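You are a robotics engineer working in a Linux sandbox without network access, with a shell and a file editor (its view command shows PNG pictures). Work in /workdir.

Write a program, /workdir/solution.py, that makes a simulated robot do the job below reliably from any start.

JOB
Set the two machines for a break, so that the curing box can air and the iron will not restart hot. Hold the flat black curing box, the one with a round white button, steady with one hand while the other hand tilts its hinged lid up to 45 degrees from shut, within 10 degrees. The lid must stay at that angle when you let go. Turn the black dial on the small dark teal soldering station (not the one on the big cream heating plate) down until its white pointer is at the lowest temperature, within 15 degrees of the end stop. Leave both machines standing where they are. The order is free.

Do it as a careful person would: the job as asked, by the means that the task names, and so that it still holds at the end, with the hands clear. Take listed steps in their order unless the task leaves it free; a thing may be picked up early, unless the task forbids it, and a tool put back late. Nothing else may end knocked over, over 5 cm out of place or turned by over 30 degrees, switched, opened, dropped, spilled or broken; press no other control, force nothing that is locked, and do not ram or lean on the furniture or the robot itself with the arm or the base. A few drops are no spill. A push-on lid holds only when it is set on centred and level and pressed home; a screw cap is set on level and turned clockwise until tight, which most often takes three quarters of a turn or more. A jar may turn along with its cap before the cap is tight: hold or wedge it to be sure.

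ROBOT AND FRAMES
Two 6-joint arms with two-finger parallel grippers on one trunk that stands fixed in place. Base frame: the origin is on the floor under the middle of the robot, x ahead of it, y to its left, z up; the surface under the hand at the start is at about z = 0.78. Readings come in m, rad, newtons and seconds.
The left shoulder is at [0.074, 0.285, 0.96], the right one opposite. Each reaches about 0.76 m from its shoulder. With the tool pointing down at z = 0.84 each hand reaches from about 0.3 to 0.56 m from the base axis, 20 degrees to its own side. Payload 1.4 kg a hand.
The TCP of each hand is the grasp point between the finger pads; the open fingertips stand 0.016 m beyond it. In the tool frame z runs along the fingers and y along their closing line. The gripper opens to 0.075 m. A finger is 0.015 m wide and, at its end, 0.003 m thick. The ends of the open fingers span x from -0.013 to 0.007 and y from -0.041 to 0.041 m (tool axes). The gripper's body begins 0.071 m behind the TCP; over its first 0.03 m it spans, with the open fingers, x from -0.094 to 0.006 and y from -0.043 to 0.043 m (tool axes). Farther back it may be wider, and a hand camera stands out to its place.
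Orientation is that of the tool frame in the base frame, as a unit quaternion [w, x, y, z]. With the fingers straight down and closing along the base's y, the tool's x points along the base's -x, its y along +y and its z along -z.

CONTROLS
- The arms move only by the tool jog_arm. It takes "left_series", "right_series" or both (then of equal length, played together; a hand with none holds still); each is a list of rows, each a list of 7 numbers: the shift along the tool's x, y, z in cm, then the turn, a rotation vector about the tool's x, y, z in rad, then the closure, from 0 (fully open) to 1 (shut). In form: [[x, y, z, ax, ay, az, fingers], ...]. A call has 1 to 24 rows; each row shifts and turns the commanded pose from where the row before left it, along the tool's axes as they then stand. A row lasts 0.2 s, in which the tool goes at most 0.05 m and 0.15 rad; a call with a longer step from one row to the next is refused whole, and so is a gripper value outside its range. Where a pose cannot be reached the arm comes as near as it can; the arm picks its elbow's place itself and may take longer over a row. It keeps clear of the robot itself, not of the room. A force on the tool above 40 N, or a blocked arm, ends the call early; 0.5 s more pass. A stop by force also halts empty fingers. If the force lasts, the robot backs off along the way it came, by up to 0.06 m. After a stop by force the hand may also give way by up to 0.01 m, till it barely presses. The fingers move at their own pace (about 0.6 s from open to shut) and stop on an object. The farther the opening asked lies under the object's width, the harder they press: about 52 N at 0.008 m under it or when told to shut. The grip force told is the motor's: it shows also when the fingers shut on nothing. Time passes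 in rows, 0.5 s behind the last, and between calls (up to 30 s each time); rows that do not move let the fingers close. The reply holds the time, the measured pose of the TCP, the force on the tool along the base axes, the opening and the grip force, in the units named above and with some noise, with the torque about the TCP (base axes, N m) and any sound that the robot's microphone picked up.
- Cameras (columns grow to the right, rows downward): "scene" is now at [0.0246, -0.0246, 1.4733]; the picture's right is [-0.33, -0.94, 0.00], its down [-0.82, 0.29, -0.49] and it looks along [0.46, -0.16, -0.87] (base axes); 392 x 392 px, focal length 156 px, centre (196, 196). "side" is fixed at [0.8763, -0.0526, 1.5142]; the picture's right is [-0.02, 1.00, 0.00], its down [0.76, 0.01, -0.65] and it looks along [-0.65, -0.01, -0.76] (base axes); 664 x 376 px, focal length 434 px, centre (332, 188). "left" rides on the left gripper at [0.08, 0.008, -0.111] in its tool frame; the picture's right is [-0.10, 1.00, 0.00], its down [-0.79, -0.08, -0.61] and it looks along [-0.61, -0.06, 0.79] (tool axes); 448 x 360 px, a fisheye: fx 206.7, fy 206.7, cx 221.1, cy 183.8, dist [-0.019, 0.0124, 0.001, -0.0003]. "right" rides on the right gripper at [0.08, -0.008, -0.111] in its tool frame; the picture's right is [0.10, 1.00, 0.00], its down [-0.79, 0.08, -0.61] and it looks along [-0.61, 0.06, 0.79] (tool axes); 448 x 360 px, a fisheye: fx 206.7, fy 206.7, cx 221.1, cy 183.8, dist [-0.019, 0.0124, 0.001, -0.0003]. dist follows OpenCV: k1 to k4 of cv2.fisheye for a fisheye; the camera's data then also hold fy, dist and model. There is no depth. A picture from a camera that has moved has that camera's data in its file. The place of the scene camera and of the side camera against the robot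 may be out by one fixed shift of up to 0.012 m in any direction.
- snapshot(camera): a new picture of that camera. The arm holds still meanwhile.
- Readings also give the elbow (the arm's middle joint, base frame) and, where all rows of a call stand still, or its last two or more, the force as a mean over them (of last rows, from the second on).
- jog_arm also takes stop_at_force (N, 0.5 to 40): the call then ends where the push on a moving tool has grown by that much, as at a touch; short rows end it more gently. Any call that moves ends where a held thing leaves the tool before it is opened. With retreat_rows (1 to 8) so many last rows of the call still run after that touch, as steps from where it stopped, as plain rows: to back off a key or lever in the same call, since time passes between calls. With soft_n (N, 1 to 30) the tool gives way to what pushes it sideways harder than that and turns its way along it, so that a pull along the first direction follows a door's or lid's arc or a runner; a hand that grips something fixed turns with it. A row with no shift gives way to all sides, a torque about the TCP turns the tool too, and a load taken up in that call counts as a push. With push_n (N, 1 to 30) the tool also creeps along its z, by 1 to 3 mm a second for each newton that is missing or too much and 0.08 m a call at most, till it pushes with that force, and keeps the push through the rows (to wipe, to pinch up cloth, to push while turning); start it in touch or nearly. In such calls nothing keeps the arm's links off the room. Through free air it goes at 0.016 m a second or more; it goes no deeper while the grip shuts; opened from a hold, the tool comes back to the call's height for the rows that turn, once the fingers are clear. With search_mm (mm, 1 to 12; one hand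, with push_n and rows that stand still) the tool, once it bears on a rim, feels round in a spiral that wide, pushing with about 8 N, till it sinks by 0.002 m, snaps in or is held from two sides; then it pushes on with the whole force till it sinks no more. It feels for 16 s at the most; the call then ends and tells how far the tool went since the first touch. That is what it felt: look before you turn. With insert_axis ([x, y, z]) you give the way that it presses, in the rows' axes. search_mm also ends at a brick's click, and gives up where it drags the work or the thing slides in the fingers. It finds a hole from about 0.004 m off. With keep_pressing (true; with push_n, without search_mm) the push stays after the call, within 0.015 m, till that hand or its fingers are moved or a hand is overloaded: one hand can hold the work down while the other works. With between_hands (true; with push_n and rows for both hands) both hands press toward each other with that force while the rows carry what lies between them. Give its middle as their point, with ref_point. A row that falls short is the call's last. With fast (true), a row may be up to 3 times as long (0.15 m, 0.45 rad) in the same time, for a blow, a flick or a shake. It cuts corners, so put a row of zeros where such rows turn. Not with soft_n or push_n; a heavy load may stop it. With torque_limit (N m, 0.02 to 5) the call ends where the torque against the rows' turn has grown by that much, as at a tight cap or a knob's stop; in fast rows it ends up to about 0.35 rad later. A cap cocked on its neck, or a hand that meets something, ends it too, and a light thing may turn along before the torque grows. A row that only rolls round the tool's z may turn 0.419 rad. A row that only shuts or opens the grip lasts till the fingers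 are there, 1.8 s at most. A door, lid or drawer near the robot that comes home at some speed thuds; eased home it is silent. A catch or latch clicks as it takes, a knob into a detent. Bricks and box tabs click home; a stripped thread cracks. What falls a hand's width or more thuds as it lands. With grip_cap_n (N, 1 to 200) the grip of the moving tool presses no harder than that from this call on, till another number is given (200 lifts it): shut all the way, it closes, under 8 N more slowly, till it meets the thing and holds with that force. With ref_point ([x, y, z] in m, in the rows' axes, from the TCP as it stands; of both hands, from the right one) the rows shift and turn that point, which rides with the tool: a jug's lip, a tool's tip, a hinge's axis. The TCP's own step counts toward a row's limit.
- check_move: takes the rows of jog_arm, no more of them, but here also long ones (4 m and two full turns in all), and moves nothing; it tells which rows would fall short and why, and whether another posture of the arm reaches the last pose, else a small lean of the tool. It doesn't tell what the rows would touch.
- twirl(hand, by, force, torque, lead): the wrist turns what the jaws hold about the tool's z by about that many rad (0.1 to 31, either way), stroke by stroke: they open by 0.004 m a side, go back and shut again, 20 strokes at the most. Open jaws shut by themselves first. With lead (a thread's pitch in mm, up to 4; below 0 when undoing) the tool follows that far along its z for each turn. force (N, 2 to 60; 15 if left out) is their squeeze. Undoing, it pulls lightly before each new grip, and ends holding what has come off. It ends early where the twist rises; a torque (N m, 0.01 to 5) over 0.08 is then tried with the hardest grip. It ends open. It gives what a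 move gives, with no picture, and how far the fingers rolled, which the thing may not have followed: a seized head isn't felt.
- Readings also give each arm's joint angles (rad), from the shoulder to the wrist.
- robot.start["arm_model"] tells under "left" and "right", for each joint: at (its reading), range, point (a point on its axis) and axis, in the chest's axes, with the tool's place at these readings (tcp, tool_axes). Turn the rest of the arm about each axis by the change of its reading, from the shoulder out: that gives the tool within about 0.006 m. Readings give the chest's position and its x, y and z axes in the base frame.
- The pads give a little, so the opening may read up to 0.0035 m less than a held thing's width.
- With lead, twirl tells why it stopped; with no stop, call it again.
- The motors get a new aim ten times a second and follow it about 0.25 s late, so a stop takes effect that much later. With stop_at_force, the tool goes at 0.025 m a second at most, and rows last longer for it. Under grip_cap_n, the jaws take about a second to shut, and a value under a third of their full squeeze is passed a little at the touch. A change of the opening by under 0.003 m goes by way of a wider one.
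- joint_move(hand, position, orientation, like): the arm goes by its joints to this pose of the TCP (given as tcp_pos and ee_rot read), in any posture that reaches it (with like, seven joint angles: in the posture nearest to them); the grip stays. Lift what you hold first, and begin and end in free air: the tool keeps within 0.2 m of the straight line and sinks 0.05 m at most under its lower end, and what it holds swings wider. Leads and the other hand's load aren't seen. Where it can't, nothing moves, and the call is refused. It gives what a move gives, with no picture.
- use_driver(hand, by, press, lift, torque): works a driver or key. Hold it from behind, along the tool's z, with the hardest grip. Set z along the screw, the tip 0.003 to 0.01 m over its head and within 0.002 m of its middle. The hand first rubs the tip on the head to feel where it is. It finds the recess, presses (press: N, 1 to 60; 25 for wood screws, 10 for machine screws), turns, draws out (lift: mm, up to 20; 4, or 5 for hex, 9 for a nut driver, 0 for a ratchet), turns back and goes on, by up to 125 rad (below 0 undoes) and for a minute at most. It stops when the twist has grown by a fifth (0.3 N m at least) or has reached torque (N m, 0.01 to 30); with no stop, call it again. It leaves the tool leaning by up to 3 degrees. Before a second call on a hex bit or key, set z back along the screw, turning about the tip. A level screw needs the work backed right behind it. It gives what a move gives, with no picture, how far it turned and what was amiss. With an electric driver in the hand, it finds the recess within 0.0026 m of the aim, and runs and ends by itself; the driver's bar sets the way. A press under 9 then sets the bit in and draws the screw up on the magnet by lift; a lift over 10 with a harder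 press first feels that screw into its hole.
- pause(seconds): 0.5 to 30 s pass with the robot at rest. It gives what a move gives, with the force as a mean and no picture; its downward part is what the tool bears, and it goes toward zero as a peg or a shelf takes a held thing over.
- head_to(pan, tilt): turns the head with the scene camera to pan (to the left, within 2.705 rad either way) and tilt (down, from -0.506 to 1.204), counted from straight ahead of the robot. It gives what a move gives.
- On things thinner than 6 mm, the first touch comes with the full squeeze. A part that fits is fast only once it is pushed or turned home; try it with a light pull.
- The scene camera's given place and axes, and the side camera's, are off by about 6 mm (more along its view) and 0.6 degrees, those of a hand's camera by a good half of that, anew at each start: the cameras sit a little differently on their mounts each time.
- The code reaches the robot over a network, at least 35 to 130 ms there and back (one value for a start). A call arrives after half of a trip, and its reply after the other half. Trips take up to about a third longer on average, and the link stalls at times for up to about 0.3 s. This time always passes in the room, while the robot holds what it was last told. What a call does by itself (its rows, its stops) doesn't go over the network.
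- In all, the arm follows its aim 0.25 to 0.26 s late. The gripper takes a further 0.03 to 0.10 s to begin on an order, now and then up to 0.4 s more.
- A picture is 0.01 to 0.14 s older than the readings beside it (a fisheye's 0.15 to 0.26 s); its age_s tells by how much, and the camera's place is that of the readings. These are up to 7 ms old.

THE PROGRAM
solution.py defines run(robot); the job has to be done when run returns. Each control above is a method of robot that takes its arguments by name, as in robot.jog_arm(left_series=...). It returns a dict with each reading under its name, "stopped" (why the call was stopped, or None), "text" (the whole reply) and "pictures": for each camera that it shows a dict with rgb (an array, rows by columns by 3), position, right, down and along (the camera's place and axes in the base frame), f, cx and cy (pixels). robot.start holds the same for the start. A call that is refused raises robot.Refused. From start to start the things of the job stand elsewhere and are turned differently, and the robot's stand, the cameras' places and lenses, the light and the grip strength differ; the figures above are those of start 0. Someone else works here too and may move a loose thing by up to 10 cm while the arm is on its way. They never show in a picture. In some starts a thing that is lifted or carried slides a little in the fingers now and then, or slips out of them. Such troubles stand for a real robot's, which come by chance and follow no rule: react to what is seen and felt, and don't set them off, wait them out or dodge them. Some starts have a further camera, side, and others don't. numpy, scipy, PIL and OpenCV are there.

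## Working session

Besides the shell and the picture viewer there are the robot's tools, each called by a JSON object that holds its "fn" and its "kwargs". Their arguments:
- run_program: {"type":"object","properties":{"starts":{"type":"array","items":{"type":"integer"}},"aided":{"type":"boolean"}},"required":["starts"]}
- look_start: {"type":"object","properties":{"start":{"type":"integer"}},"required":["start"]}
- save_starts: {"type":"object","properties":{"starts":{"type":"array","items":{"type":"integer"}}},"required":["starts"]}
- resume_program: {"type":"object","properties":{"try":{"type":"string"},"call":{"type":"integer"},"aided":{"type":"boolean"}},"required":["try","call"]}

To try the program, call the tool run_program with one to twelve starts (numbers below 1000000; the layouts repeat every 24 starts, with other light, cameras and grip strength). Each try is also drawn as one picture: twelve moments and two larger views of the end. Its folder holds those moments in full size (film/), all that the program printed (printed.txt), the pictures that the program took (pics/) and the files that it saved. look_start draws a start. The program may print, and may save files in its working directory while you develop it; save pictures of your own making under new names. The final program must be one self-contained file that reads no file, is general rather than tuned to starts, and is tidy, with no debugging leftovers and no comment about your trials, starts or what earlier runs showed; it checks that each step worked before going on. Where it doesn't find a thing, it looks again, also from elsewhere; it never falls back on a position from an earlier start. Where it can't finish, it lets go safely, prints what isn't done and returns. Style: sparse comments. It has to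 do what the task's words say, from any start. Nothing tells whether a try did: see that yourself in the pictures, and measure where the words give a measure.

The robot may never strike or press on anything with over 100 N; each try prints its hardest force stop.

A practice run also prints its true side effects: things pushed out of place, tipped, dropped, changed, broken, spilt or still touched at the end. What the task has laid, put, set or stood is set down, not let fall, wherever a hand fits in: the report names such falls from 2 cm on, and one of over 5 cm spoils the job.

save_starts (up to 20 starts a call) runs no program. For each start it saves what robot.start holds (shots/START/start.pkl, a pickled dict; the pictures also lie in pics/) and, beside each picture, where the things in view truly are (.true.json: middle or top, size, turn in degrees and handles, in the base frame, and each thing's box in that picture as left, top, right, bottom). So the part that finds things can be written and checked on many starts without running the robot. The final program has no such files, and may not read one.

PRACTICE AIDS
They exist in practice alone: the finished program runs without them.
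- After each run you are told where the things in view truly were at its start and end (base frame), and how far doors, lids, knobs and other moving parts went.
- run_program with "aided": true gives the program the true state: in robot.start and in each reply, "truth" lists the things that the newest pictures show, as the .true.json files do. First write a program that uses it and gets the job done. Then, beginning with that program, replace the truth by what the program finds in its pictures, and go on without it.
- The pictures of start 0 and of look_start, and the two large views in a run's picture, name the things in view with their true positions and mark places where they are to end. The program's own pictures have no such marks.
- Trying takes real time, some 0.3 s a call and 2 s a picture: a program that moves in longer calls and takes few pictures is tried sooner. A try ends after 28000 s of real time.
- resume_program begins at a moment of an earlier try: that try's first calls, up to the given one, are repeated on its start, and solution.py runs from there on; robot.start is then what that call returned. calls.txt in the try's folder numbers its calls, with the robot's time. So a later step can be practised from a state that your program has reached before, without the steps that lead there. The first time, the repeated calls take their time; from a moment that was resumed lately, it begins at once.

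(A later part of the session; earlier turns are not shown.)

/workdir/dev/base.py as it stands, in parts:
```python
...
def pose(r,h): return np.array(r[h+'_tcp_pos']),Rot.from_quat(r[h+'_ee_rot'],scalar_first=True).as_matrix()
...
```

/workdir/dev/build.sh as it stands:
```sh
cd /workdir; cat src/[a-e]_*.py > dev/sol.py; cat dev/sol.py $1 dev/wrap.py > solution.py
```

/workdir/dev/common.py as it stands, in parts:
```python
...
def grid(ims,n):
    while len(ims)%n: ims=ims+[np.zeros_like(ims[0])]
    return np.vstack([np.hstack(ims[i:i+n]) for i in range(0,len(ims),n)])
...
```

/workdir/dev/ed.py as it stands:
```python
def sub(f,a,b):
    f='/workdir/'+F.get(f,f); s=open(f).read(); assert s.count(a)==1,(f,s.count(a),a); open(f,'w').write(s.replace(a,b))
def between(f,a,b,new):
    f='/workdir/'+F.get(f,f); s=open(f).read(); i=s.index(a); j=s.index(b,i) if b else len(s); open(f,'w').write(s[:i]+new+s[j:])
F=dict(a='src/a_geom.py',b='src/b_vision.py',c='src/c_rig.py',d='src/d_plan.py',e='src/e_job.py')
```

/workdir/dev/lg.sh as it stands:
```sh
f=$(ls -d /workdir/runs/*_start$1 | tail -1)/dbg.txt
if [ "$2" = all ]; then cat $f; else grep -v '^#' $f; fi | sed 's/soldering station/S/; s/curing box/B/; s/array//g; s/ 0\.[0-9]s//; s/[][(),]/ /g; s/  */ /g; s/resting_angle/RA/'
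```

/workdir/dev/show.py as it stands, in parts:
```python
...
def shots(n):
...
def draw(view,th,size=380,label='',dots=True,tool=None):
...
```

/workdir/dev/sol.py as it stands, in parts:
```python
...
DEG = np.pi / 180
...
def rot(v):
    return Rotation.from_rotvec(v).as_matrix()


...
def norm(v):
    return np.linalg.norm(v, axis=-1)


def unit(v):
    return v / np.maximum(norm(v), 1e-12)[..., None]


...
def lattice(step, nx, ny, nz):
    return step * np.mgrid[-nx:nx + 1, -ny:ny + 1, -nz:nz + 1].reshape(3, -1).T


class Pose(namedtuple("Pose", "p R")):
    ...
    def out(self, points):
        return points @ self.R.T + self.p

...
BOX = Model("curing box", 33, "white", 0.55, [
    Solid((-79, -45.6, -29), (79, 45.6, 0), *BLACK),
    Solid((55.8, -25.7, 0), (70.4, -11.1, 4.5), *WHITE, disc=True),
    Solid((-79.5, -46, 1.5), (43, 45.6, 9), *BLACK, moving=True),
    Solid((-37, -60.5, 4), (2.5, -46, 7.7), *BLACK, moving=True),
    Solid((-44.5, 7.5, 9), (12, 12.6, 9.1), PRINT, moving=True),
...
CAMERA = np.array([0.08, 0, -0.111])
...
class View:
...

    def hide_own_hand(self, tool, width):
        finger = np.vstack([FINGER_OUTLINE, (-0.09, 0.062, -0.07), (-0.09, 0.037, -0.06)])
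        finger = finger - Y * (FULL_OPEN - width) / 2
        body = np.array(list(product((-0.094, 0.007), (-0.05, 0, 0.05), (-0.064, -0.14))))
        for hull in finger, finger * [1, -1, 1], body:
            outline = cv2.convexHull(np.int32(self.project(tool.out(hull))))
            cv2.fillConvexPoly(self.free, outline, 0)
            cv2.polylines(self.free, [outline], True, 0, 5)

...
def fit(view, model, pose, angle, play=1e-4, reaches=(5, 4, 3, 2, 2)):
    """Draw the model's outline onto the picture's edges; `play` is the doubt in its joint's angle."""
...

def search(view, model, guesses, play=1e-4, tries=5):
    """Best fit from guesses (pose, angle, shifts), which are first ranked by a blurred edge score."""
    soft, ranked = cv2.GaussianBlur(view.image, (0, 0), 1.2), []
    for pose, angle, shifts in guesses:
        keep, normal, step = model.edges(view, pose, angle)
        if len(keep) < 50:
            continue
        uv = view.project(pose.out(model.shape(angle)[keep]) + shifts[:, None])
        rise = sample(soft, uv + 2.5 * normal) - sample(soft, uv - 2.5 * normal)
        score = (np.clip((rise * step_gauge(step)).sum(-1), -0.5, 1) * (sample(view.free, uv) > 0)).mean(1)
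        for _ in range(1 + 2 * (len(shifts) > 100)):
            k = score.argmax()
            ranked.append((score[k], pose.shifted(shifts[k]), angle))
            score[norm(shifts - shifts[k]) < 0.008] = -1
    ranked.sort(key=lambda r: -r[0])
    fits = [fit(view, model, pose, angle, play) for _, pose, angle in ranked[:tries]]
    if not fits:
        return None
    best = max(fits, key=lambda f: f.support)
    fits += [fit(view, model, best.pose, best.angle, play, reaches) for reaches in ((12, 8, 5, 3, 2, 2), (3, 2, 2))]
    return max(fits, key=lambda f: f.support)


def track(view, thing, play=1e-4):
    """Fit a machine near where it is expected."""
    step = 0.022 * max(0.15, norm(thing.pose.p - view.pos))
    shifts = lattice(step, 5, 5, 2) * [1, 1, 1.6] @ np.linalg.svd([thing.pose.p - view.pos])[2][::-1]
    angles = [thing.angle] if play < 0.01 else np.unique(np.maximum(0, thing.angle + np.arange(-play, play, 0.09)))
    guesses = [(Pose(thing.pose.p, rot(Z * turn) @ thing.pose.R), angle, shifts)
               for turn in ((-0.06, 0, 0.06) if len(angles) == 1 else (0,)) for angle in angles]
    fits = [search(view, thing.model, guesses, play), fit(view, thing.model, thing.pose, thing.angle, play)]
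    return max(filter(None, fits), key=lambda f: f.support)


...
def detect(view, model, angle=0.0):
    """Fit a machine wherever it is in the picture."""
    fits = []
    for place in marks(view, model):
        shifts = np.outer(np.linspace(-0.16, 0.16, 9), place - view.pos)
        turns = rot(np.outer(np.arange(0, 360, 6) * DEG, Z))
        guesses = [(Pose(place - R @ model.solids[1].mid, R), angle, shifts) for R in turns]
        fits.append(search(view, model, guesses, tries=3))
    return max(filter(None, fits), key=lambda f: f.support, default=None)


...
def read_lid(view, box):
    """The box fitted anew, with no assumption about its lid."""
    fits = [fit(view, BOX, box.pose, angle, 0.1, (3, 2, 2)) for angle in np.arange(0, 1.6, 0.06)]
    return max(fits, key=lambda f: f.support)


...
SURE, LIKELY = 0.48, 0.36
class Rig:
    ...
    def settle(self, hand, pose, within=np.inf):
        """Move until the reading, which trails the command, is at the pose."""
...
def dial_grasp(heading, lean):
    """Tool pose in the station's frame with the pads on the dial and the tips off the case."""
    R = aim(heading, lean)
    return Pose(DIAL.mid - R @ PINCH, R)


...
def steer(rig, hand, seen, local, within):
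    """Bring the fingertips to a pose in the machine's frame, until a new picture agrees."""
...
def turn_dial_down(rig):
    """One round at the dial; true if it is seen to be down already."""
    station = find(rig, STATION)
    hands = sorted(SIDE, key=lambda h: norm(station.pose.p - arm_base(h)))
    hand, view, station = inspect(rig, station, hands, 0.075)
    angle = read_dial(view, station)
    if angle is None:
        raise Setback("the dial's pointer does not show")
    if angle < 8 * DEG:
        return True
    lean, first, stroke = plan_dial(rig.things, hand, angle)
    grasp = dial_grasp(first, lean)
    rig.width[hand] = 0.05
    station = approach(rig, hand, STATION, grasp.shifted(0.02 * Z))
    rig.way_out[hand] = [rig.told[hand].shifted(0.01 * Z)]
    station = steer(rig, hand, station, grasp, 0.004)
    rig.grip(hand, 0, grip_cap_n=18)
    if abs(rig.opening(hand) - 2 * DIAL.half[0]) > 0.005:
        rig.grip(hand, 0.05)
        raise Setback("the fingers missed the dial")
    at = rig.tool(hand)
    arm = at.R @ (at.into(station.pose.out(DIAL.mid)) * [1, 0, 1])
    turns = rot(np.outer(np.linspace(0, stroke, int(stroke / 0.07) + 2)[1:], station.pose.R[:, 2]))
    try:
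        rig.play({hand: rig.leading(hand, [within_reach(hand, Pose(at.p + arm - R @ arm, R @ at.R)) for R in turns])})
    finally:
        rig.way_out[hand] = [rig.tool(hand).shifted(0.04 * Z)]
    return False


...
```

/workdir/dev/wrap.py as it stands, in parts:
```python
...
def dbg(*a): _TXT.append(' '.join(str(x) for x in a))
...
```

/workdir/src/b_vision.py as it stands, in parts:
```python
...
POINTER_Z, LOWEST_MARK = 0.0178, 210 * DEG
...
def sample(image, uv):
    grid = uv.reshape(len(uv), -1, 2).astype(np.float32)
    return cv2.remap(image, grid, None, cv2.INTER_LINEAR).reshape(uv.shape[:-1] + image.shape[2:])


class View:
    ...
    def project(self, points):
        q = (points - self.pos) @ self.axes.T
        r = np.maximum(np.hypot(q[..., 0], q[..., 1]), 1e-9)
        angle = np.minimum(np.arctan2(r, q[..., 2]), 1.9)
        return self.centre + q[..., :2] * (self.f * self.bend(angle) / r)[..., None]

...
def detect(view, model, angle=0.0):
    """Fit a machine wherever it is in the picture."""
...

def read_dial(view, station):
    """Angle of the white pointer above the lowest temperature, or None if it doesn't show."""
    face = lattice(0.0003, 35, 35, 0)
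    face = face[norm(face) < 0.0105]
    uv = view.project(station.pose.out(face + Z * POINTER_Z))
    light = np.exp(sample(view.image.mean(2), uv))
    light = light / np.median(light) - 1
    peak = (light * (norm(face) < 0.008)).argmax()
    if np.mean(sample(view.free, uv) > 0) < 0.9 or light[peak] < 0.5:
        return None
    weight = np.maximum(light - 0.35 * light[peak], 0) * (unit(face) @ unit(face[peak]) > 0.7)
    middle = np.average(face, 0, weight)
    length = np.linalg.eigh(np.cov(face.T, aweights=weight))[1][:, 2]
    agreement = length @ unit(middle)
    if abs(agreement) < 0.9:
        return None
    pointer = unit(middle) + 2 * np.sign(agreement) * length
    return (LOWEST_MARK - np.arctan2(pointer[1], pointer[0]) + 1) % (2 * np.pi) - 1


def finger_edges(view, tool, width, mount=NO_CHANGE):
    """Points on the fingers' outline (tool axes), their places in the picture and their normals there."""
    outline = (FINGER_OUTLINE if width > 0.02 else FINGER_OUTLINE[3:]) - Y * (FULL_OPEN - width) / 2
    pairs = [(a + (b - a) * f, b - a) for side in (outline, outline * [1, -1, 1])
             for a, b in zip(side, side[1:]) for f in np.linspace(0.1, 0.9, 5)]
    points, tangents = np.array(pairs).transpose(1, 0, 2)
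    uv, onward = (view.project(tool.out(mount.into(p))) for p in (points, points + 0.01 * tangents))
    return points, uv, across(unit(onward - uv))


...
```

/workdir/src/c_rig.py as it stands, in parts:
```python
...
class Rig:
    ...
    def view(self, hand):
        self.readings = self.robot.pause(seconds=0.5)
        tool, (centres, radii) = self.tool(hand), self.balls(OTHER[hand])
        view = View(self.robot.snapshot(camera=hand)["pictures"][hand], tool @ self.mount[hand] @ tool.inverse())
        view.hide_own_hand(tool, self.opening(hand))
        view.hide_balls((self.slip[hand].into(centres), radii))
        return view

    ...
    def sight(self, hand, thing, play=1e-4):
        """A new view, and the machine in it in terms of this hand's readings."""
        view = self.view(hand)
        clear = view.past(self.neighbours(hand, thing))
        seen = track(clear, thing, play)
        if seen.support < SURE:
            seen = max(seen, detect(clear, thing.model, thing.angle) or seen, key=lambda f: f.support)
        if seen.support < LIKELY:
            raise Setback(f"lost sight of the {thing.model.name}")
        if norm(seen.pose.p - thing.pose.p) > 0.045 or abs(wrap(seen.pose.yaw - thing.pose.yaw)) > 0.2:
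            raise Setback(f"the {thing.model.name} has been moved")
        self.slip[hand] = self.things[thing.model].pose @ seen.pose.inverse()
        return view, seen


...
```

```bash
cd /workdir/dev && cat > wide.py <<'E'
from show import *
import time,re
F=[]
for f in sorted(glob.glob('/workdir/runs/0[12]*_start*/dbg.txt')):
    t=open(f).read()
    if 'lost sight' in t or 'does not show clearly' in t or 'has been moved' in t: print(f,re.findall(r'SETBACK (.*)',t))
for n in map(int,sys.argv[1:]):
    for d in shots(n):
        if d['ask'] and (not d['seen'] or d['seen'].support<SURE):
            v,th=d['view'],d['ask']; t=time.time()
            a=track(v,th,d['play']); t1=time.time()-t
            b=[track(v,th._replace(pose=Pose(th.pose.p,rot(w)@th.pose.R)),d['play']) for w in .09*np.r_[np.eye(3),-np.eye(3)]]
            c=[track(v,th._replace(pose=Pose(v.pos+rot(w)@(th.pose.p-v.pos),rot(w)@th.pose.R)),d['play']) for w in .08*np.r_[np.eye(3),-np.eye(3)]]
            print(n,d['k'],th.model.name,'%.1fs %.2f'%(t1,a.support),np.array([x.support for x in b]).round(2),np.array([x.support for x in c]).round(2))
            F.append(draw(v,max(b+c+[a],key=lambda f:f.support),label=f"{n}/{d['k']}"))
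cv2.imwrite('out/a.png',grid(F[:12],4))
E
python wide.py 47 41 42 44 46 53
```

```text
/workdir/runs/011_start45/dbg.txt ['lost sight of the curing box']
/workdir/runs/020_start41/dbg.txt ["the dial's pointer does not show", 'lost sight of the soldering station', "the dial's pointer does not show", "the dial's pointer does not show"]
/workdir/runs/020_start47/dbg.txt ['lost sight of the curing box']
47 79 curing box 0.3s 0.29 [0.3  0.29 0.3  0.3  0.64 0.63] [0.63 0.3  0.24 0.29 0.63 0.62]
41 58 soldering station 0.2s 0.32 [0.32 0.32 0.35 0.34 0.34 0.32] [0.32 0.35 0.36 0.32 0.37 0.39]
41 143 soldering station 0.2s 0.37 [0.35 0.36 0.37 0.34 0.41 0.36] [0.36 0.32 0.3  0.32 0.34 0.36]
42 68 curing box 0.3s 0.45 [0.46 0.45 0.45 0.45 0.45 0.45] [0.46 0.48 0.45 0.45 0.45 0.46]
42 71 curing box 0.2s 0.48 [0.48 0.48 0.48 0.56 0.48 0.48] [0.48 0.48 0.48 0.56 0.48 0.48]
42 86 curing box 0.2s 0.48 [0.44 0.47 0.47 0.46 0.47 0.47] [0.47 0.46 0.47 0.47 0.48 0.47]
44 74 curing box 0.2s 0.48 [0.53 0.48 0.48 0.4  0.48 0.48] [0.48 0.48 0.48 0.4  0.48 0.48]
46 67 curing box 0.2s 0.44 [0.44 0.44 0.44 0.44 0.44 0.44] [0.44 0.44 0.44 0.44 0.44 0.44]
46 70 curing box 0.2s 0.44 [0.44 0.44 0.44 0.44 0.44 0.44] [0.44 0.44 0.44 0.44 0.44 0.44]
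53 89 curing box 0.3s 0.45 [0.45 0.44 0.45 0.44 0.45 0.44] [0.45 0.44 0.45 0.44 0.45 0.45]
53 92 curing box 0.3s 0.43 [0.43 0.43 0.43 0.43 0.43 0.43] [0.43 0.43 0.43 0.43 0.43 0.43]
53 95 curing box 0.3s 0.45 [0.45 0.45 0.45 0.45 0.45 0.45] [0.45 0.45 0.45 0.45 0.45 0.45]
53 98 curing box 0.3s 0.44 [0.42 0.42 0.42 0.42 0.43 0.44] [0.43 0.42 0.42 0.42 0.42 0.42]
```

```bash
cd /workdir/dev && python - <<'E'
from ed import *
between('b','def read_dial','def finger_edges','''def read_dial(view, station):
    """Angle of the white pointer above the lowest temperature, or None if it doesn't show."""
    face, shifts = lattice(0.0005, 17, 17, 0), lattice(0.0005, 4, 4, 0)
    face = face[norm(face) < 0.0085]
    uv = view.project(station.pose.out(face + shifts[:, None] + Z * POINTER_Z))
    light = sample(view.image.mean(2), uv)
    angles = np.arange(-40, 300) * DEG
    along, beside, _ = (rot(np.outer(angles - LOWEST_MARK, Z)) @ face.T).swapaxes(0, 1)
    bars = np.exp(-(beside**2 + np.minimum(along - 0.003, 0)**2) / 0.0017**2)
    match = unit(light - light.mean(1)[:, None]) @ unit(bars - bars.mean(1)[:, None]).T
    match = (match - (norm(shifts)[:, None] / 0.005)**2).max(0)
    if match.max() < 0.5 or np.mean(sample(view.free, uv) > 0) < 0.9:
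        return None
    return angles[match.argmax()]


''')
sub('c','''            seen = max(seen, detect(clear, thing.model, thing.angle) or seen, key=lambda f: f.support)
''','''            poses = (Pose(thing.pose.p, rot(0.09 * axis) @ thing.pose.R) for axis in (X, Y, Z, -X, -Y, -Z))
            fits = [track(clear, thing._replace(pose=pose), play) for pose in poses]
            seen = best_of([seen, *fits, detect(clear, thing.model, thing.angle)])
''')
s=open('/workdir/src/b_vision.py').read()
import re
print(re.findall(r'.*key=lambda f: f.support.*',s+open('/workdir/src/c_rig.py').read()))
E
bash lg.sh 41 | sed -n 1,50p
```

```text
['    best = max(fits, key=lambda f: f.support)', '    return max(fits, key=lambda f: f.support)', '    return max(filter(None, fits), key=lambda f: f.support)', '    return max(filter(None, fits), key=lambda f: f.support, default=None)', '    return max(fits, key=lambda f: f.support)', '            rig.things[model] = max(fits, key=lambda f: f.support)']
 camera_mount 7.3 4. -3.2 0.42 -0.37 0.57 
 camera_mount 3.2 1. -0.3 -0.26 -0.37 -0.05 
 detect 1.4s 'B' 0.531 -0.122 0.778 -116 0.57 
 detect 1.4s 'B' 0.543 -0.125 0.805 -118 0.7 
 detect 'S' 0.598 0.04 0.8 -91 0.53 
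 detect 'S' 0.623 0.023 0.821 -93 0.57 
 detect 'fume fan' 0.557 -0.294 0.754 -89 0.5 
 detect 'fume fan' 0.567 -0.29 0.777 -93 0.8 
 #27 SEE l S 0.68 0.618 0.039 0.814 d -6.7 14.7 -14.4 0.7 3. 1.2 ang 0.0 tcp 7.2 -10. 81.9 
 inspect 'curi' 0.544 -0.117 -116 0.52 'sold' 0.623 0.036 -92 0.68 'fume' 0.563 -0.276 -89 0.5 
 read_dial None
SETBACK the dial's pointer does not show
 detect 1.4s 'B' 0.532 -0.112 0.787 -116 0.64 
 detect 1.4s 'B' 0.443 -0.216 0.816 66 0.71 
 detect 'S' 0.604 0.043 0.806 -91 0.61 
 detect 'S' 0.615 0.028 0.823 -93 0.66 
 detect 'fume fan' 0.548 -0.27 0.768 -87 0.51 
 detect 'fume fan' 0.374 0.548 0.804 -34 0.35 
 #46 SEE l S 0.70 0.615 0.038 0.816 d -1.9 8.8 -12.4 0. 4. 0.8 ang 0.0 tcp -3.7 -17. 76.2 
 inspect 'curi' 0.447 -0.213 67 0.71 'fume' 0.554 -0.273 -87 0.51 'sold' 0.618 0.034 -92 0.7 
 read_dial 79.6
 plan_dial 48. 26.981 79.584 
 staging_pose 0. 0. 0.025 
 #50 SEE l S 0.67 0.619 0.038 0.816 d 0.6 3.9 -11.9 -0.9 3.8 0.3 ang 0.0 tcp 9.3 -5.1 75.4 
 #53 SEE l S 0.50 0.622 0.038 0.818 d 3.8 -0.3 1.5 -0.8 -0.1 -1.3 ang 0.0 tcp 3.8 -2.6 29.7 
 detect None
SETBACK lost sight of the S
 staging_pose -0. 0. 0.025 
 detect 1.5s 'B' 0.527 -0.131 0.791 -116 0.55 
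 detect 1.5s 'B' 0.549 -0.117 0.807 -118 0.75 
 detect 'S' 0.593 0.036 0.812 -92 0.59 
 detect 'S' 0.629 0.029 0.825 -92 0.61 
 detect 'fume fan' 0.54 -0.275 0.78 -87 0.49 
 detect 'fume fan' 0.57 -0.283 0.782 -94 0.69 
 #79 SEE l S 0.66 0.617 0.041 0.815 d -12.6 10.9 -12.5 0.6 2.9 1.1 ang 0.0 tcp 10. -1.9 85.7 
 inspect 'curi' 0.548 -0.114 -115 0.55 'fume' 0.577 -0.281 -79 0.62 'sold' 0.622 0.041 -91 0.66 
 read_dial None
SETBACK the dial's pointer does not show
 detect 1.4s 'B' 0.537 -0.103 0.784 -114 0.52 
 detect 1.4s 'B' 0.541 -0.132 0.801 -118 0.68 
 detect 'S' 0.611 0.049 0.8 -92 0.56 
 detect 'S' 0.617 0.017 0.819 -93 0.57 
 detect 'fume fan' 0.569 -0.279 0.746 -91 0.57 
 detect 'fume fan' 0.347 0.333 0.793 168 0.34 
 #98 SEE l S 0.69 0.618 0.039 0.813 d -1.6 20.9 -14.8 0.7 3.1 1. ang 0.0 tcp 13.2 -15.7 81.7 
 inspect 'curi' 0.544 -0.116 -116 0.52 'fume' 0.562 -0.272 -88 0.5 'sold' 0.623 0.036 -92 0.69 
 read_dial None
SETBACK the dial's pointer does not show
 detect 1.5s 'B' 0.368 0.253 0.825 -3 0.29 
 detect 1.4s 'B' 0.562 -0.119 0.809 -117 0.71 
```

```bash
cd /workdir/dev && python - <<'E'
from ed import *
sub('b','''def search(view, model''','''def best_of(fits):
    return max(filter(None, fits), key=lambda f: f.support, default=None)


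def search(view, model''')
sub('b','    best = max(fits, key=lambda f: f.support)','    best = best_of(fits)')
sub('b','''(3, 2, 2))]
    return max(fits, key=lambda f: f.support)''','''(3, 2, 2))]
    return best_of(fits)''')
sub('b','''    fits = [search(view, thing.model, guesses, play), fit(view, thing.model, thing.pose, thing.angle, play)]
    return max(filter(None, fits), key=lambda f: f.support)''','''    return best_of([search(view, thing.model, guesses, play), fit(view, thing.model, thing.pose, thing.angle, play)])''')
sub('b','''tries=3))
    return max(filter(None, fits), key=lambda f: f.support, default=None)''','''tries=3))
    return best_of(fits)''')
sub('b','''    fits = [fit(view, BOX, box.pose, angle, 0.1, (3, 2, 2)) for angle in np.arange(0, 1.6, 0.06)]
    return max(fits, key=lambda f: f.support)''','''    return best_of(fit(view, BOX, box.pose, angle, 0.1, (3, 2, 2)) for angle in np.arange(0, 1.6, 0.06))''')
sub('c','max(fits, key=lambda f: f.support)','best_of(fits)')
E
bash build.sh; cd /workdir/dev; cat > fp.py <<'E'
from show import *
F=[]
for d in shots(41):
    if not d['ask'] and 'view' in d and 30<d['k']<46:
        t=detect(d['view'],BOX); print(d['k'],t and (t.pose.p,t.support))
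        F+= [draw(d['view'],t,label=f"{d['k']}"),draw(d['view'],t,dots=False),draw(d['view'],None)]
cv2.imwrite('out/a.png',grid(F[:12],3))
E
python fp.py
```

```text
33 (array([ 0.532, -0.112,  0.787]), np.float64(0.639438149067309))
39 (array([ 0.443, -0.216,  0.816]), np.float64(0.7057808410836041))
```

View /workdir/dev/out/a.png

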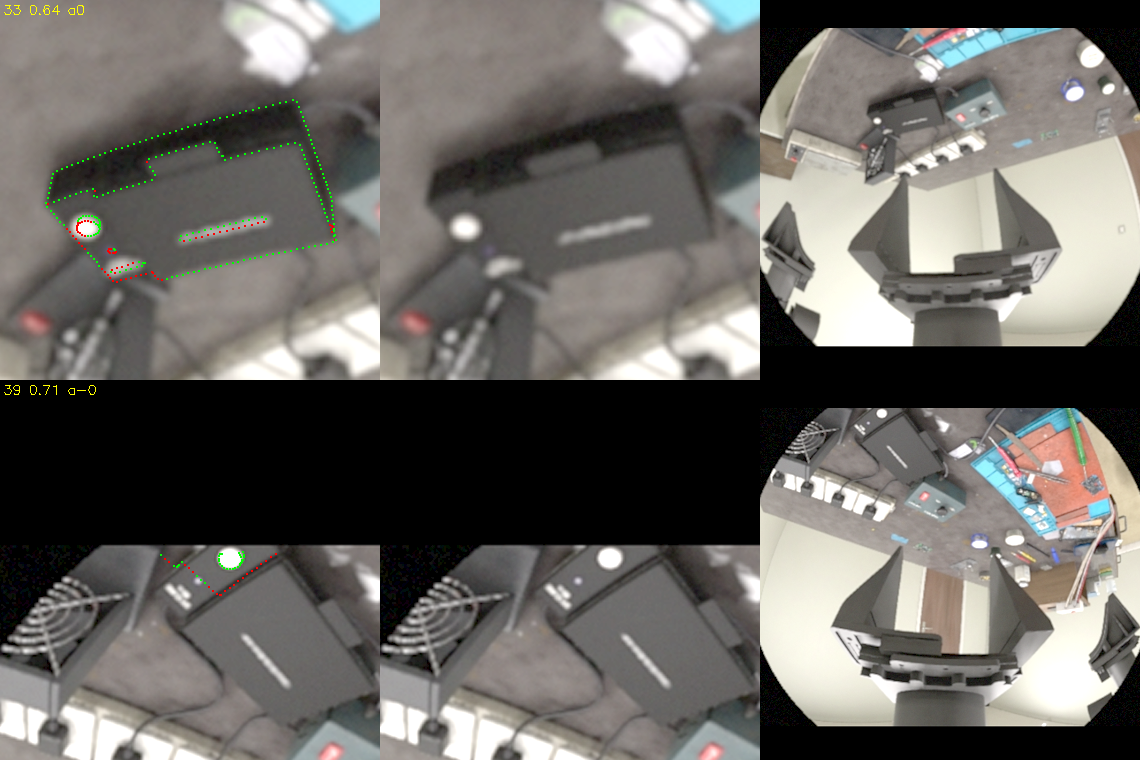

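```bash
cd /workdir/dev && cat bench.py; python - <<'E'
from ed import *
sub('b','''        turns = rot(np.outer(np.arange(0, 360, 6) * DEG, Z))
        guesses = [(Pose(place - R @ model.solids[1].mid, R), angle, shifts) for R in turns]
''','''        poses = [Pose(place - R @ model.solids[1].mid, R) for R in rot(np.outer(np.arange(0, 360, 6) * DEG, Z))]
        guesses = [(pose, angle, shifts) for pose in poses if view.shown(pose.out(model.points)) > 0.5]
''')
sub('b','''    def hide_own_hand(self''','''    def shown(self, points):
        """The share of the points that falls in the picture."""
        return np.mean(sample(self.free, self.project(points)) > 0)

    def hide_own_hand(self''')
sub('b','''    uv = view.project(station.pose.out(face + shifts[:, None] + Z * POINTER_Z))
    light = sample(view.image.mean(2), uv)
''','''    points = station.pose.out(face + shifts[:, None] + Z * POINTER_Z)
    light = sample(view.image.mean(2), view.project(points))
''')
sub('b','''    if match.max() < 0.5 or np.mean(sample(view.free, uv) > 0) < 0.9:
        return None
    return angles[match.argmax()]''','''    return angles[match.argmax()] if match.max() > 0.5 and view.shown(points) > 0.9 else None''')
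sub('e','''    station = steer(rig, hand, station, grasp, 0.004)
''','''    if grasp.out(CAMERA)[2] > 0.045:
        station = steer(rig, hand, station, grasp, 0.004)
    else:
        rig.settle(hand, station.pose @ grasp, 0.003)  # the camera is too low to see the station's top
''')
E
bash build.sh; cd /workdir/dev; python - <<'E'
from sol import *
for l in range(15,57,3): print(l, dial_grasp(0,l*DEG).out(CAMERA)[2].round(3), end=' | ')
E
grep -h plan_dial ../runs/0[12]*/dbg.txt | awk '{print $3,$4}' | tr -d '[' | awk '{print $1}' | sort -n | uniq -c
```

```text
from show import *
import re,sol
from multiprocessing import Pool
from plantest import world
def calm(view,t):
    keep,_,_=t.model.edges(view,t.pose,t.angle)
    if len(keep)<50: return 0
    uv=view.project(t.pose.out(t.model.shape(t.angle)[keep])); lo,hi=uv.min(0),uv.max(0)
    g=np.mgrid[lo[0]:hi[0]:25j,lo[1]:hi[1]:25j].T.reshape(-1,2); g=g[:,None]+[[2,2],[-2,2],[2,-2],[-2,-2]]
    d,c=t.model.cast(t.pose.into(view.pos),view.rays(g.reshape(-1,2))@t.pose.R,t.angle)
    ok=(d.reshape(-1,4)<sample(view.free,g)).all(1)&(np.ptp(c.reshape(-1,4,3),axis=1).max(1)==0)
    return np.mean(np.ptp(sample(view.image,g),axis=1).mean(1)[ok]<0.25)
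def job(a):
    n,i=a; d=S[n][i]; v=d['view']; W=world(n%24); out=[]
    if d['seen']:
        t=track(v,d['seen']); return [(n,d['k'],t.model.name[:4],'near',t.support,calm(v,t))]
    for m in BOX,STATION,FAN:
        ang=LIDS[n] if m is BOX and d['k']>100 else 0.
        for place in marks(v,m):
            shifts = np.outer(np.linspace(-0.16, 0.16, 9), place - v.pos); turns = rot(np.outer(np.arange(0, 360, 6) * DEG, Z))
            t=search(v,m,[(Pose(place - R @ m.solids[1].mid, R), ang, shifts) for R in turns],tries=3)
            if t: out.append((n,d['k'],m.name[:4],'true' if norm(t.pose.p-W[m].pose.p)<.06 and abs(wrap(t.pose.yaw-W[m].pose.yaw))<.3 else 'false',t.support,calm(v,t)))
    return out
LIDS={}
S={n:shots(n) for n in map(int,sys.argv[1:])}
for n in S: LIDS[n]=[d['seen'].angle for d in S[n] if d['seen']][-1]
with Pool(2) as p: R=sum(p.map(job,[(n,i) for n in S for i,d in enumerate(S[n]) if 'view' in d and d['tool'].R[2,2]<-.6 or d['seen']]),[])
for m in 'curi','sold','fume':
    for k in 'near','true','false':
        r=sorted([x for x in R if x[2]==m and x[3]==k],key=lambda x:x[4]*(-1 if k=='false' else 1))
        if r: print(m,k,len(r),'med %.2f calm min %.2f med %.2f'%(np.median([x[4] for x in r]),np.nanmin([x[5] for x in r]),np.nanmedian([x[5] for x in r])),' '.join('%d/%d:%.2f,%.2f'%(x[0],x[1],x[4],x[5]) for x in r[:6]))
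15 0.111 | 18 0.105 | 21 0.099 | 24 0.093 | 27 0.087 | 30 0.08 | 33 0.073 | 36 0.066 | 39 0.059 | 42 0.052 | 45 0.045 | 48 0.037 | 51 0.03 | 54 0.022 |       1 15.
      2 21.
      4 24.
      1 33.
      5 39.
      3 42.
      2 45.
      1 48.
      1 51.
```

{"fn": "run_program", "kwargs": {"starts": [65,48,49,52,54,55,56,57,58,60,62,63]}}

```text
start 65: the program ran to its end; ended at 148 s after 106 calls; force stops 0; side effects: none; picture: runs/021_start65/film.png
truly, at the start (base frame, m): UV curing box middle [0.541, -0.118, 0.799], turned -115.0 degrees; curing box lid middle [0.547, -0.102, 0.819], turned to -0.0 degrees (shut 0.0, open 100.0); temperature dial middle [0.614, 0.033, 0.839], turned to 70.0 degrees (shut 0.0, open 240.0); soldering iron middle [0.321, 0.103, 0.795], turned -101.0 degrees; heating plate dial middle [0.355, -0.415, 0.836], turned to 0.0 degrees (shut 0.0, open 240.0); small black phone middle [0.361, -0.013, 0.784], turned -86.0 degrees; wide rubber offcut middle [0.39, 0.046, 0.785], turned 0.0 degrees; tin heat shield middle [0.392, 0.123, 0.788], turned -90.0 degrees; flat file middle [0.412, 0.048, 0.789], turned -83.0 degrees; tweezers arm middle [0.411, 0.123, 0.793], turned to -0.0 degrees (shut 0.0, open 5.0); red soldering pad middle [0.372, 0.17, 0.785], turned -92.0 degrees; curved tweezers middle [0.413, 0.132, 0.792], turned -55.0 degrees; blue phone mainboard middle [0.325, 0.22, 0.79], turned -73.0 degrees; curing box button middle [0.498, -0.167, 0.815], slid to -0.0 (shut 0.0, open 0.002); key flex strip middle [0.408, 0.153, 0.788], turned -42.0 degrees; red precision screwdriver middle [0.448, 0.043, 0.793], turned -97.0 degrees
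truly, at the end (base frame, m): UV curing box middle [0.541, -0.118, 0.799], turned -115.0 degrees; curing box lid middle [0.56, -0.108, 0.852], turned to 45.4 degrees (shut 0.0, open 100.0); temperature dial middle [0.611, 0.034, 0.839], turned to -0.0 degrees (shut 0.0, open 240.0); blue phone mainboard middle [0.325, 0.22, 0.79], turned -73.0 degrees; heating plate dial middle [0.355, -0.415, 0.836], turned to 0.0 degrees (shut 0.0, open 240.0); scorched rubber block middle [0.409, 0.295, 0.787], turned 0.0 degrees; red soldering pad middle [0.372, 0.17, 0.785], turned -92.0 degrees; long rubber block middle [0.417, 0.325, 0.787], turned 0.0 degrees; silicone work mat middle [0.414, 0.184, 0.784], turned -92.0 degrees; earpiece speaker middle [0.457, 0.206, 0.789], turned -66.0 degrees; key flex strip middle [0.408, 0.153, 0.788], turned -42.0 degrees; white earbud middle [0.47, 0.219, 0.791], turned -102.0 degrees; curing box button middle [0.498, -0.167, 0.814], slid to -0.0 (shut 0.0, open 0.002); charging board middle [0.353, 0.364, 0.781], turned -28.0 degrees; tweezers arm middle [0.411, 0.123, 0.793], turned to -0.0 degrees (shut 0.0, open 5.0); tin heat shield middle [0.392, 0.123, 0.788], turned -90.0 degrees
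truly, parts that move: curing box lid turns from 0 (shut) to 100 (open) degrees: -0 at the start, -0 to 45.5 on the way, 45.4 at the end; temperature dial turns from 0 (shut) to 240 (open) degrees: 70 at the start, -0 to 70 on the way, -0 at the end; heating plate dial turns from 0 (shut) to 240 (open) degrees: 0 at the start, 0 to 0 on the way, 0 at the end; tweezers arm turns from 0 (shut) to 5 (open) degrees: -0 at the start, -0 to -0 on the way, -0 at the end; curing box button slides from 0 (shut) to 2 (open) mm: -0 at the start, -0 to -0 on the way, -0 at the end; soldering station switch turns from -12 (shut) to 12 (open) degrees: -12 at the start, -12 to -12 on the way, -12 at the end; right mat lid turns from 0 (shut) to 130 (open) degrees: -0 at the start, -0 to -0 on the way, -0 at the end; middle mat lid turns from 0 (shut) to 130 (open) degrees: -0 at the start, -0 to -0 on the way, -0 at the end

start 48: the program ran to its end; ended at 154 s after 111 calls; force stops 0; side effects: none; picture: runs/021_start48/film.png
truly, at the start (base frame, m): UV curing box middle [0.544, -0.119, 0.799], turned -101.0 degrees; curing box lid middle [0.546, -0.101, 0.819], turned to -0.0 degrees (shut 0.0, open 100.0); temperature dial middle [0.614, 0.033, 0.839], turned to 70.0 degrees (shut 0.0, open 240.0); soldering iron middle [0.321, 0.103, 0.795], turned -101.0 degrees; small black phone middle [0.361, -0.013, 0.784], turned -86.0 degrees; wide rubber offcut middle [0.39, 0.046, 0.785], turned 0.0 degrees; heating plate dial middle [0.355, -0.415, 0.836], turned to 0.0 degrees (shut 0.0, open 240.0); flat file middle [0.412, 0.048, 0.789], turned -83.0 degrees; tin heat shield middle [0.392, 0.123, 0.788], turned -90.0 degrees; tweezers arm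 middle [0.411, 0.123, 0.793], turned to -0.0 degrees (shut 0.0, open 5.0); curved tweezers middle [0.413, 0.132, 0.792], turned -55.0 degrees; curing box button middle [0.514, -0.177, 0.815], slid to -0.0 (shut 0.0, open 0.002); red precision screwdriver middle [0.448, 0.043, 0.793], turned -97.0 degrees; paper warranty label middle [0.443, -0.008, 0.781], its own corners [[0.424, 0.003, 0.78], [0.445, -0.03, 0.78], [0.462, -0.02, 0.78], [0.441, 0.014, 0.78]], 100% lying open; red soldering pad middle [0.372, 0.17, 0.785], turned -92.0 degrees; small lithium cell middle [0.441, 0.119, 0.79], turned -140.0 degrees
truly, at the end (base frame, m): UV curing box middle [0.545, -0.119, 0.799], turned -102.0 degrees; curing box lid middle [0.561, -0.104, 0.852], turned to 44.8 degrees (shut 0.0, open 100.0); temperature dial middle [0.614, 0.033, 0.839], turned to 6.2 degrees (shut 0.0, open 240.0); blue phone mainboard middle [0.325, 0.22, 0.79], turned -73.0 degrees; heating plate dial middle [0.355, -0.415, 0.836], turned to 0.0 degrees (shut 0.0, open 240.0); scorched rubber block middle [0.409, 0.295, 0.787], turned 0.0 degrees; red soldering pad middle [0.372, 0.17, 0.785], turned -92.0 degrees; long rubber block middle [0.417, 0.325, 0.787], turned 0.0 degrees; silicone work mat middle [0.414, 0.184, 0.784], turned -92.0 degrees; white earbud middle [0.47, 0.219, 0.791], turned -102.0 degrees; charging board middle [0.353, 0.364, 0.781], turned -28.0 degrees; curing box button middle [0.514, -0.176, 0.815], slid to -0.0 (shut 0.0, open 0.002); plastic pry stick middle [0.477, 0.193, 0.79], turned -28.0 degrees; tweezers arm middle [0.411, 0.123, 0.793], turned to -0.0 degrees (shut 0.0, open 5.0); tin heat shield middle [0.392, 0.123, 0.788], turned -90.0 degrees; curved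 tweezers middle [0.413, 0.132, 0.792], turned -55.0 degrees
truly, parts that move: curing box lid turns from 0 (shut) to 100 (open) degrees: -0 at the start, -0 to 44.9 on the way, 44.8 at the end; temperature dial turns from 0 (shut) to 240 (open) degrees: 70 at the start, 6.2 to 70 on the way, 6.2 at the end; heating plate dial turns from 0 (shut) to 240 (open) degrees: 0 at the start, 0 to 0 on the way, 0 at the end; tweezers arm turns from 0 (shut) to 5 (open) degrees: -0 at the start, -0 to -0 on the way, -0 at the end; curing box button slides from 0 (shut) to 2 (open) mm: -0 at the start, -0 to -0 on the way, -0 at the end; soldering station switch turns from -12 (shut) to 12 (open) degrees: -12 at the start, -12 to -12 on the way, -12 at the end; right mat lid turns from 0 (shut) to 130 (open) degrees: -0 at the start, -0 to -0 on the way, -0 at the end; middle mat lid turns from 0 (shut) to 130 (open) degrees: -0 at the start, -0 to -0 on the way, -0 at the end

start 49: the program ran to its end; ended at 148 s after 107 calls; force stops 0; side effects: none; picture: runs/021_start49/film.png
truly, at the start (base frame, m): UV curing box middle [0.541, -0.117, 0.799], turned -103.0 degrees; curing box lid middle [0.544, -0.1, 0.819], turned to -0.0 degrees (shut 0.0, open 100.0); temperature dial middle [0.614, 0.033, 0.839], turned to 70.0 degrees (shut 0.0, open 240.0); soldering iron middle [0.321, 0.103, 0.795], turned -101.0 degrees; heating plate dial middle [0.355, -0.415, 0.836], turned to 0.0 degrees (shut 0.0, open 240.0); wide rubber offcut middle [0.39, 0.046, 0.785], turned 0.0 degrees; small black phone middle [0.361, -0.013, 0.784], turned -86.0 degrees; tin heat shield middle [0.392, 0.123, 0.788], turned -90.0 degrees; flat file middle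 [0.412, 0.048, 0.789], turned -83.0 degrees; tweezers arm middle [0.411, 0.123, 0.793], turned to -0.0 degrees (shut 0.0, open 5.0); red soldering pad middle [0.372, 0.17, 0.785], turned -92.0 degrees; curved tweezers middle [0.413, 0.132, 0.792], turned -55.0 degrees; blue phone mainboard middle [0.325, 0.22, 0.79], turned -73.0 degrees; small lithium cell middle [0.441, 0.119, 0.79], turned -140.0 degrees; red precision screwdriver middle [0.448, 0.043, 0.793], turned -97.0 degrees; heating plate switch middle [0.357, -0.482, 0.827], turned to -12.0 degrees (shut -12.0, open 12.0)
truly, at the end (base frame, m): UV curing box middle [0.541, -0.117, 0.799], turned -103.0 degrees; curing box lid middle [0.557, -0.103, 0.852], turned to 44.3 degrees (shut 0.0, open 100.0); temperature dial middle [0.614, 0.033, 0.839], turned to 2.5 degrees (shut 0.0, open 240.0); blue phone mainboard middle [0.325, 0.22, 0.79], turned -73.0 degrees; scorched rubber block middle [0.409, 0.295, 0.787], turned 0.0 degrees; heating plate dial middle [0.355, -0.415, 0.836], turned to 0.0 degrees (shut 0.0, open 240.0); red soldering pad middle [0.372, 0.17, 0.785], turned -92.0 degrees; long rubber block middle [0.417, 0.325, 0.787], turned 0.0 degrees; silicone work mat middle [0.414, 0.184, 0.784], turned -92.0 degrees; white earbud middle [0.47, 0.219, 0.791], turned -102.0 degrees; charging board middle [0.353, 0.364, 0.781], turned -28.0 degrees; plastic pry stick middle [0.477, 0.193, 0.79], turned -28.0 degrees; tweezers arm middle [0.411, 0.123, 0.793], turned to -0.0 degrees (shut 0.0, open 5.0); tin heat shield middle [0.392, 0.123, 0.788], turned -90.0 degrees; curved tweezers middle [0.413, 0.132, 0.792], turned -55.0 degrees; curing box button middle [0.509, -0.175, 0.815], slid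 to -0.0 (shut 0.0, open 0.002)
truly, parts that move: curing box lid turns from 0 (shut) to 100 (open) degrees: -0 at the start, -0 to 44.4 on the way, 44.3 at the end; temperature dial turns from 0 (shut) to 240 (open) degrees: 70 at the start, 2.5 to 70 on the way, 2.5 at the end; heating plate dial turns from 0 (shut) to 240 (open) degrees: 0 at the start, 0 to 0 on the way, 0 at the end; tweezers arm turns from 0 (shut) to 5 (open) degrees: -0 at the start, -0 to -0 on the way, -0 at the end; heating plate switch turns from -12 (shut) to 12 (open) degrees: -12 at the start, -12 to -12 on the way, -12 at the end; curing box button slides from 0 (shut) to 2 (open) mm: -0 at the start, -0 to -0 on the way, -0 at the end; soldering station switch turns from -12 (shut) to 12 (open) degrees: -12 at the start, -12 to -12 on the way, -12 at the end; right mat lid turns from 0 (shut) to 130 (open) degrees: -0 at the start, -0 to -0 on the way, -0 at the end

start 52: the program ran to its end; ended at 151 s after 111 calls; force stops 0; side effects: none; picture: runs/021_start52/film.png
truly, at the start (base frame, m): UV curing box middle [0.526, -0.085, 0.799], turned 13.0 degrees; curing box lid middle [0.509, -0.09, 0.819], turned to -0.0 degrees (shut 0.0, open 100.0); temperature dial middle [0.614, 0.083, 0.839], turned to 70.0 degrees (shut 0.0, open 240.0); soldering iron middle [0.321, 0.153, 0.795], turned -101.0 degrees; small black phone middle [0.361, 0.037, 0.784], turned -86.0 degrees; wide rubber offcut middle [0.39, 0.096, 0.785], turned 0.0 degrees; flat file middle [0.412, 0.098, 0.789], turned -83.0 degrees; tin heat shield middle [0.392, 0.173, 0.788], turned -90.0 degrees; tweezers arm middle [0.411, 0.173, 0.793], turned to -0.0 degrees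 (shut 0.0, open 5.0); heating plate dial middle [0.355, -0.365, 0.836], turned to 0.0 degrees (shut 0.0, open 240.0); curved tweezers middle [0.413, 0.182, 0.792], turned -55.0 degrees; red precision screwdriver middle [0.448, 0.093, 0.793], turned -97.0 degrees; red soldering pad middle [0.372, 0.22, 0.785], turned -92.0 degrees; small lithium cell middle [0.441, 0.169, 0.79], turned -140.0 degrees; paper warranty label middle [0.464, 0.024, 0.783], its own corners [[0.446, 0.036, 0.784], [0.465, 0.001, 0.78], [0.482, 0.011, 0.781], [0.463, 0.046, 0.784]], 100% lying open; blue phone mainboard middle [0.325, 0.27, 0.79], turned -73.0 degrees
truly, at the end (base frame, m): UV curing box middle [0.525, -0.082, 0.799], turned 9.0 degrees; curing box lid middle [0.506, -0.073, 0.851], turned to 43.7 degrees (shut 0.0, open 100.0); temperature dial middle [0.614, 0.083, 0.839], turned to -0.0 degrees (shut 0.0, open 240.0); heating plate dial middle [0.355, -0.365, 0.836], turned to 0.0 degrees (shut 0.0, open 240.0); blue phone mainboard middle [0.325, 0.27, 0.79], turned -73.0 degrees; red soldering pad middle [0.372, 0.22, 0.785], turned -92.0 degrees; silicone work mat middle [0.415, 0.234, 0.784], turned -92.0 degrees; tweezers arm middle [0.411, 0.173, 0.793], turned to -0.0 degrees (shut 0.0, open 5.0); tin heat shield middle [0.392, 0.173, 0.788], turned -90.0 degrees; curved tweezers middle [0.413, 0.182, 0.792], turned -55.0 degrees; earpiece speaker middle [0.457, 0.256, 0.789], turned -66.0 degrees; scorched rubber block middle [0.409, 0.345, 0.787], turned 0.0 degrees; white earbud middle [0.47, 0.269, 0.791], turned -102.0 degrees; soldering iron middle [0.321, 0.153, 0.795], turned -101.0 degrees; opened neckband module middle [0.478, 0.216, 0.791], turned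 -57.0 degrees; plastic pry stick middle [0.477, 0.243, 0.79], turned -28.0 degrees
truly, parts that move: curing box lid turns from 0 (shut) to 100 (open) degrees: -0 at the start, -0 to 43.8 on the way, 43.7 at the end; temperature dial turns from 0 (shut) to 240 (open) degrees: 70 at the start, -0 to 70 on the way, -0 at the end; tweezers arm turns from 0 (shut) to 5 (open) degrees: -0 at the start, -0 to -0 on the way, -0 at the end; heating plate dial turns from 0 (shut) to 240 (open) degrees: 0 at the start, 0 to 0 on the way, 0 at the end; soldering station switch turns from -12 (shut) to 12 (open) degrees: -12 at the start, -12 to -12 on the way, -12 at the end; right mat lid turns from 0 (shut) to 130 (open) degrees: -0 at the start, -0 to -0 on the way, -0 at the end; middle mat lid turns from 0 (shut) to 130 (open) degrees: -0 at the start, -0 to -0 on the way, -0 at the end; left mat lid turns from 0 (shut) to 130 (open) degrees: -0 at the start, -0 to -0 on the way, -0 at the end

start 54: the program ran to its end; ended at 154 s after 115 calls; force stops 0; side effects: none; picture: runs/021_start54/film.png
truly, at the start (base frame, m): UV curing box middle [0.534, -0.103, 0.799], turned -170.0 degrees; curing box lid middle [0.551, -0.099, 0.819], turned to -0.0 degrees (shut 0.0, open 100.0); temperature dial middle [0.614, 0.033, 0.839], turned to 70.0 degrees (shut 0.0, open 240.0); soldering iron middle [0.321, 0.103, 0.795], turned -101.0 degrees; heating plate dial middle [0.355, -0.415, 0.836], turned to 0.0 degrees (shut 0.0, open 240.0); small black phone middle [0.361, -0.013, 0.784], turned -86.0 degrees; wide rubber offcut middle [0.39, 0.046, 0.785], turned 0.0 degrees; flat file middle [0.412, 0.048, 0.789], turned -83.0 degrees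; tin heat shield middle [0.392, 0.123, 0.788], turned -90.0 degrees; tweezers arm middle [0.411, 0.123, 0.793], turned to -0.0 degrees (shut 0.0, open 5.0); curved tweezers middle [0.413, 0.132, 0.792], turned -55.0 degrees; red soldering pad middle [0.372, 0.17, 0.785], turned -92.0 degrees; heating plate switch middle [0.357, -0.482, 0.827], turned to -12.0 degrees (shut -12.0, open 12.0); red precision screwdriver middle [0.448, 0.043, 0.793], turned -97.0 degrees; small lithium cell middle [0.441, 0.119, 0.79], turned -140.0 degrees; screen heating plate middle [0.45, -0.44, 0.806], turned -90.0 degrees
truly, at the end (base frame, m): UV curing box middle [0.534, -0.103, 0.799], turned -170.0 degrees; curing box lid middle [0.553, -0.112, 0.851], turned to 43.2 degrees (shut 0.0, open 100.0); temperature dial middle [0.614, 0.033, 0.839], turned to -0.0 degrees (shut 0.0, open 240.0); blue phone mainboard middle [0.325, 0.22, 0.79], turned -73.0 degrees; scorched rubber block middle [0.409, 0.295, 0.787], turned 0.0 degrees; red soldering pad middle [0.372, 0.17, 0.785], turned -92.0 degrees; long rubber block middle [0.417, 0.325, 0.787], turned 0.0 degrees; heating plate dial middle [0.355, -0.415, 0.836], turned to 0.0 degrees (shut 0.0, open 240.0); silicone work mat middle [0.414, 0.184, 0.784], turned -92.0 degrees; white earbud middle [0.47, 0.219, 0.791], turned -102.0 degrees; charging board middle [0.353, 0.364, 0.781], turned -28.0 degrees; plastic pry stick middle [0.477, 0.193, 0.79], turned -28.0 degrees; tin heat shield middle [0.392, 0.123, 0.788], turned -90.0 degrees; tweezers arm middle [0.411, 0.123, 0.793], turned to -0.0 degrees (shut 0.0, open 5.0); curved tweezers middle [0.413, 0.132, 0.792], turned -55.0 degrees; opened neckband module middle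 [0.478, 0.166, 0.791], turned -57.0 degrees
truly, parts that move: curing box lid turns from 0 (shut) to 100 (open) degrees: -0 at the start, -0 to 43.3 on the way, 43.2 at the end; temperature dial turns from 0 (shut) to 240 (open) degrees: 70 at the start, -0 to 70 on the way, -0 at the end; heating plate dial turns from 0 (shut) to 240 (open) degrees: 0 at the start, 0 to 0 on the way, 0 at the end; tweezers arm turns from 0 (shut) to 5 (open) degrees: -0 at the start, -0 to -0 on the way, -0 at the end; heating plate switch turns from -12 (shut) to 12 (open) degrees: -12 at the start, -12 to -12 on the way, -12 at the end; curing box button slides from 0 (shut) to 2 (open) mm: -0 at the start, -0 to -0 on the way, -0 at the end; soldering station switch turns from -12 (shut) to 12 (open) degrees: -12 at the start, -12 to -12 on the way, -12 at the end; right mat lid turns from 0 (shut) to 130 (open) degrees: -0 at the start, -0 to -0 on the way, -0 at the end

start 55: the program ran to its end; ended at 149 s after 113 calls; force stops 0; side effects: none; picture: runs/021_start55/film.png
truly, at the start (base frame, m): UV curing box middle [0.489, -0.019, 0.799], turned -106.0 degrees; curing box lid middle [0.493, -0.002, 0.819], turned to -0.0 degrees (shut 0.0, open 100.0); temperature dial middle [0.564, 0.133, 0.839], turned to 70.0 degrees (shut 0.0, open 240.0); small black phone middle [0.311, 0.087, 0.784], turned -86.0 degrees; soldering iron middle [0.271, 0.203, 0.795], turned -101.0 degrees; wide rubber offcut middle [0.34, 0.146, 0.785], turned 0.0 degrees; flat file middle [0.362, 0.148, 0.789], turned -83.0 degrees; red precision screwdriver middle [0.398, 0.143, 0.793], turned -97.0 degrees; tin heat shield middle [0.342, 0.223, 0.788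], turned -90.0 degrees; paper warranty label middle [0.414, 0.074, 0.783], its own corners [[0.396, 0.087, 0.784], [0.414, 0.051, 0.78], [0.432, 0.061, 0.781], [0.413, 0.096, 0.784]], 100% lying open; tweezers arm middle [0.362, 0.223, 0.793], turned to -0.0 degrees (shut 0.0, open 5.0); curved tweezers middle [0.363, 0.232, 0.792], turned -55.0 degrees; spare part pack middle [0.431, 0.095, 0.782], turned 0.0 degrees; small lithium cell middle [0.391, 0.219, 0.79], turned -140.0 degrees; right mat lid middle [0.445, 0.142, 0.788], turned to -0.0 degrees (shut 0.0, open 130.0); heating plate dial middle [0.305, -0.315, 0.836], turned to 0.0 degrees (shut 0.0, open 240.0)
truly, at the end (base frame, m): UV curing box middle [0.489, -0.019, 0.799], turned -107.0 degrees; curing box lid middle [0.507, -0.006, 0.853], turned to 46.9 degrees (shut 0.0, open 100.0); temperature dial middle [0.563, 0.133, 0.839], turned to 0.0 degrees (shut 0.0, open 240.0); heating plate dial middle [0.305, -0.315, 0.836], turned to 0.0 degrees (shut 0.0, open 240.0); tweezers arm middle [0.362, 0.223, 0.793], turned to -0.0 degrees (shut 0.0, open 5.0); curved tweezers middle [0.363, 0.232, 0.792], turned -55.0 degrees; tin heat shield middle [0.342, 0.223, 0.788], turned -90.0 degrees; small lithium cell middle [0.391, 0.219, 0.79], turned -140.0 degrees; heating plate switch middle [0.308, -0.382, 0.827], turned to -12.0 degrees (shut -12.0, open 12.0); screen heating plate middle [0.4, -0.34, 0.806], turned -90.0 degrees; opened neckband module middle [0.428, 0.266, 0.791], turned -57.0 degrees; red soldering pad middle [0.322, 0.27, 0.785], turned -92.0 degrees; silicone work mat middle [0.365, 0.284, 0.784], turned -92.0 degrees; plastic pry stick middle [0.427, 0.293, 0.79], turned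 -28.0 degrees; white earbud middle [0.42, 0.319, 0.791], turned -102.0 degrees; red precision screwdriver middle [0.398, 0.143, 0.793], turned -97.0 degrees
truly, parts that move: curing box lid turns from 0 (shut) to 100 (open) degrees: -0 at the start, -0 to 47 on the way, 46.9 at the end; temperature dial turns from 0 (shut) to 240 (open) degrees: 70 at the start, -0 to 70 on the way, 0 at the end; tweezers arm turns from 0 (shut) to 5 (open) degrees: -0 at the start, -0 to -0 on the way, -0 at the end; right mat lid turns from 0 (shut) to 130 (open) degrees: -0 at the start, -0 to -0 on the way, -0 at the end; heating plate dial turns from 0 (shut) to 240 (open) degrees: 0 at the start, 0 to 0 on the way, 0 at the end; fan rotor turns from 0 (shut) to 360 (open) degrees: -0 at the start, -0 to -0 on the way, -0 at the end; curing box button slides from 0 (shut) to 2 (open) mm: -0 at the start, -0 to -0 on the way, -0 at the end; middle mat lid turns from 0 (shut) to 130 (open) degrees: -0 at the start, -0 to -0 on the way, -0 at the end

start 56: the program ran to its end; ended at 239 s after 186 calls; force stops 0; side effects: none; picture: runs/021_start56/film.png
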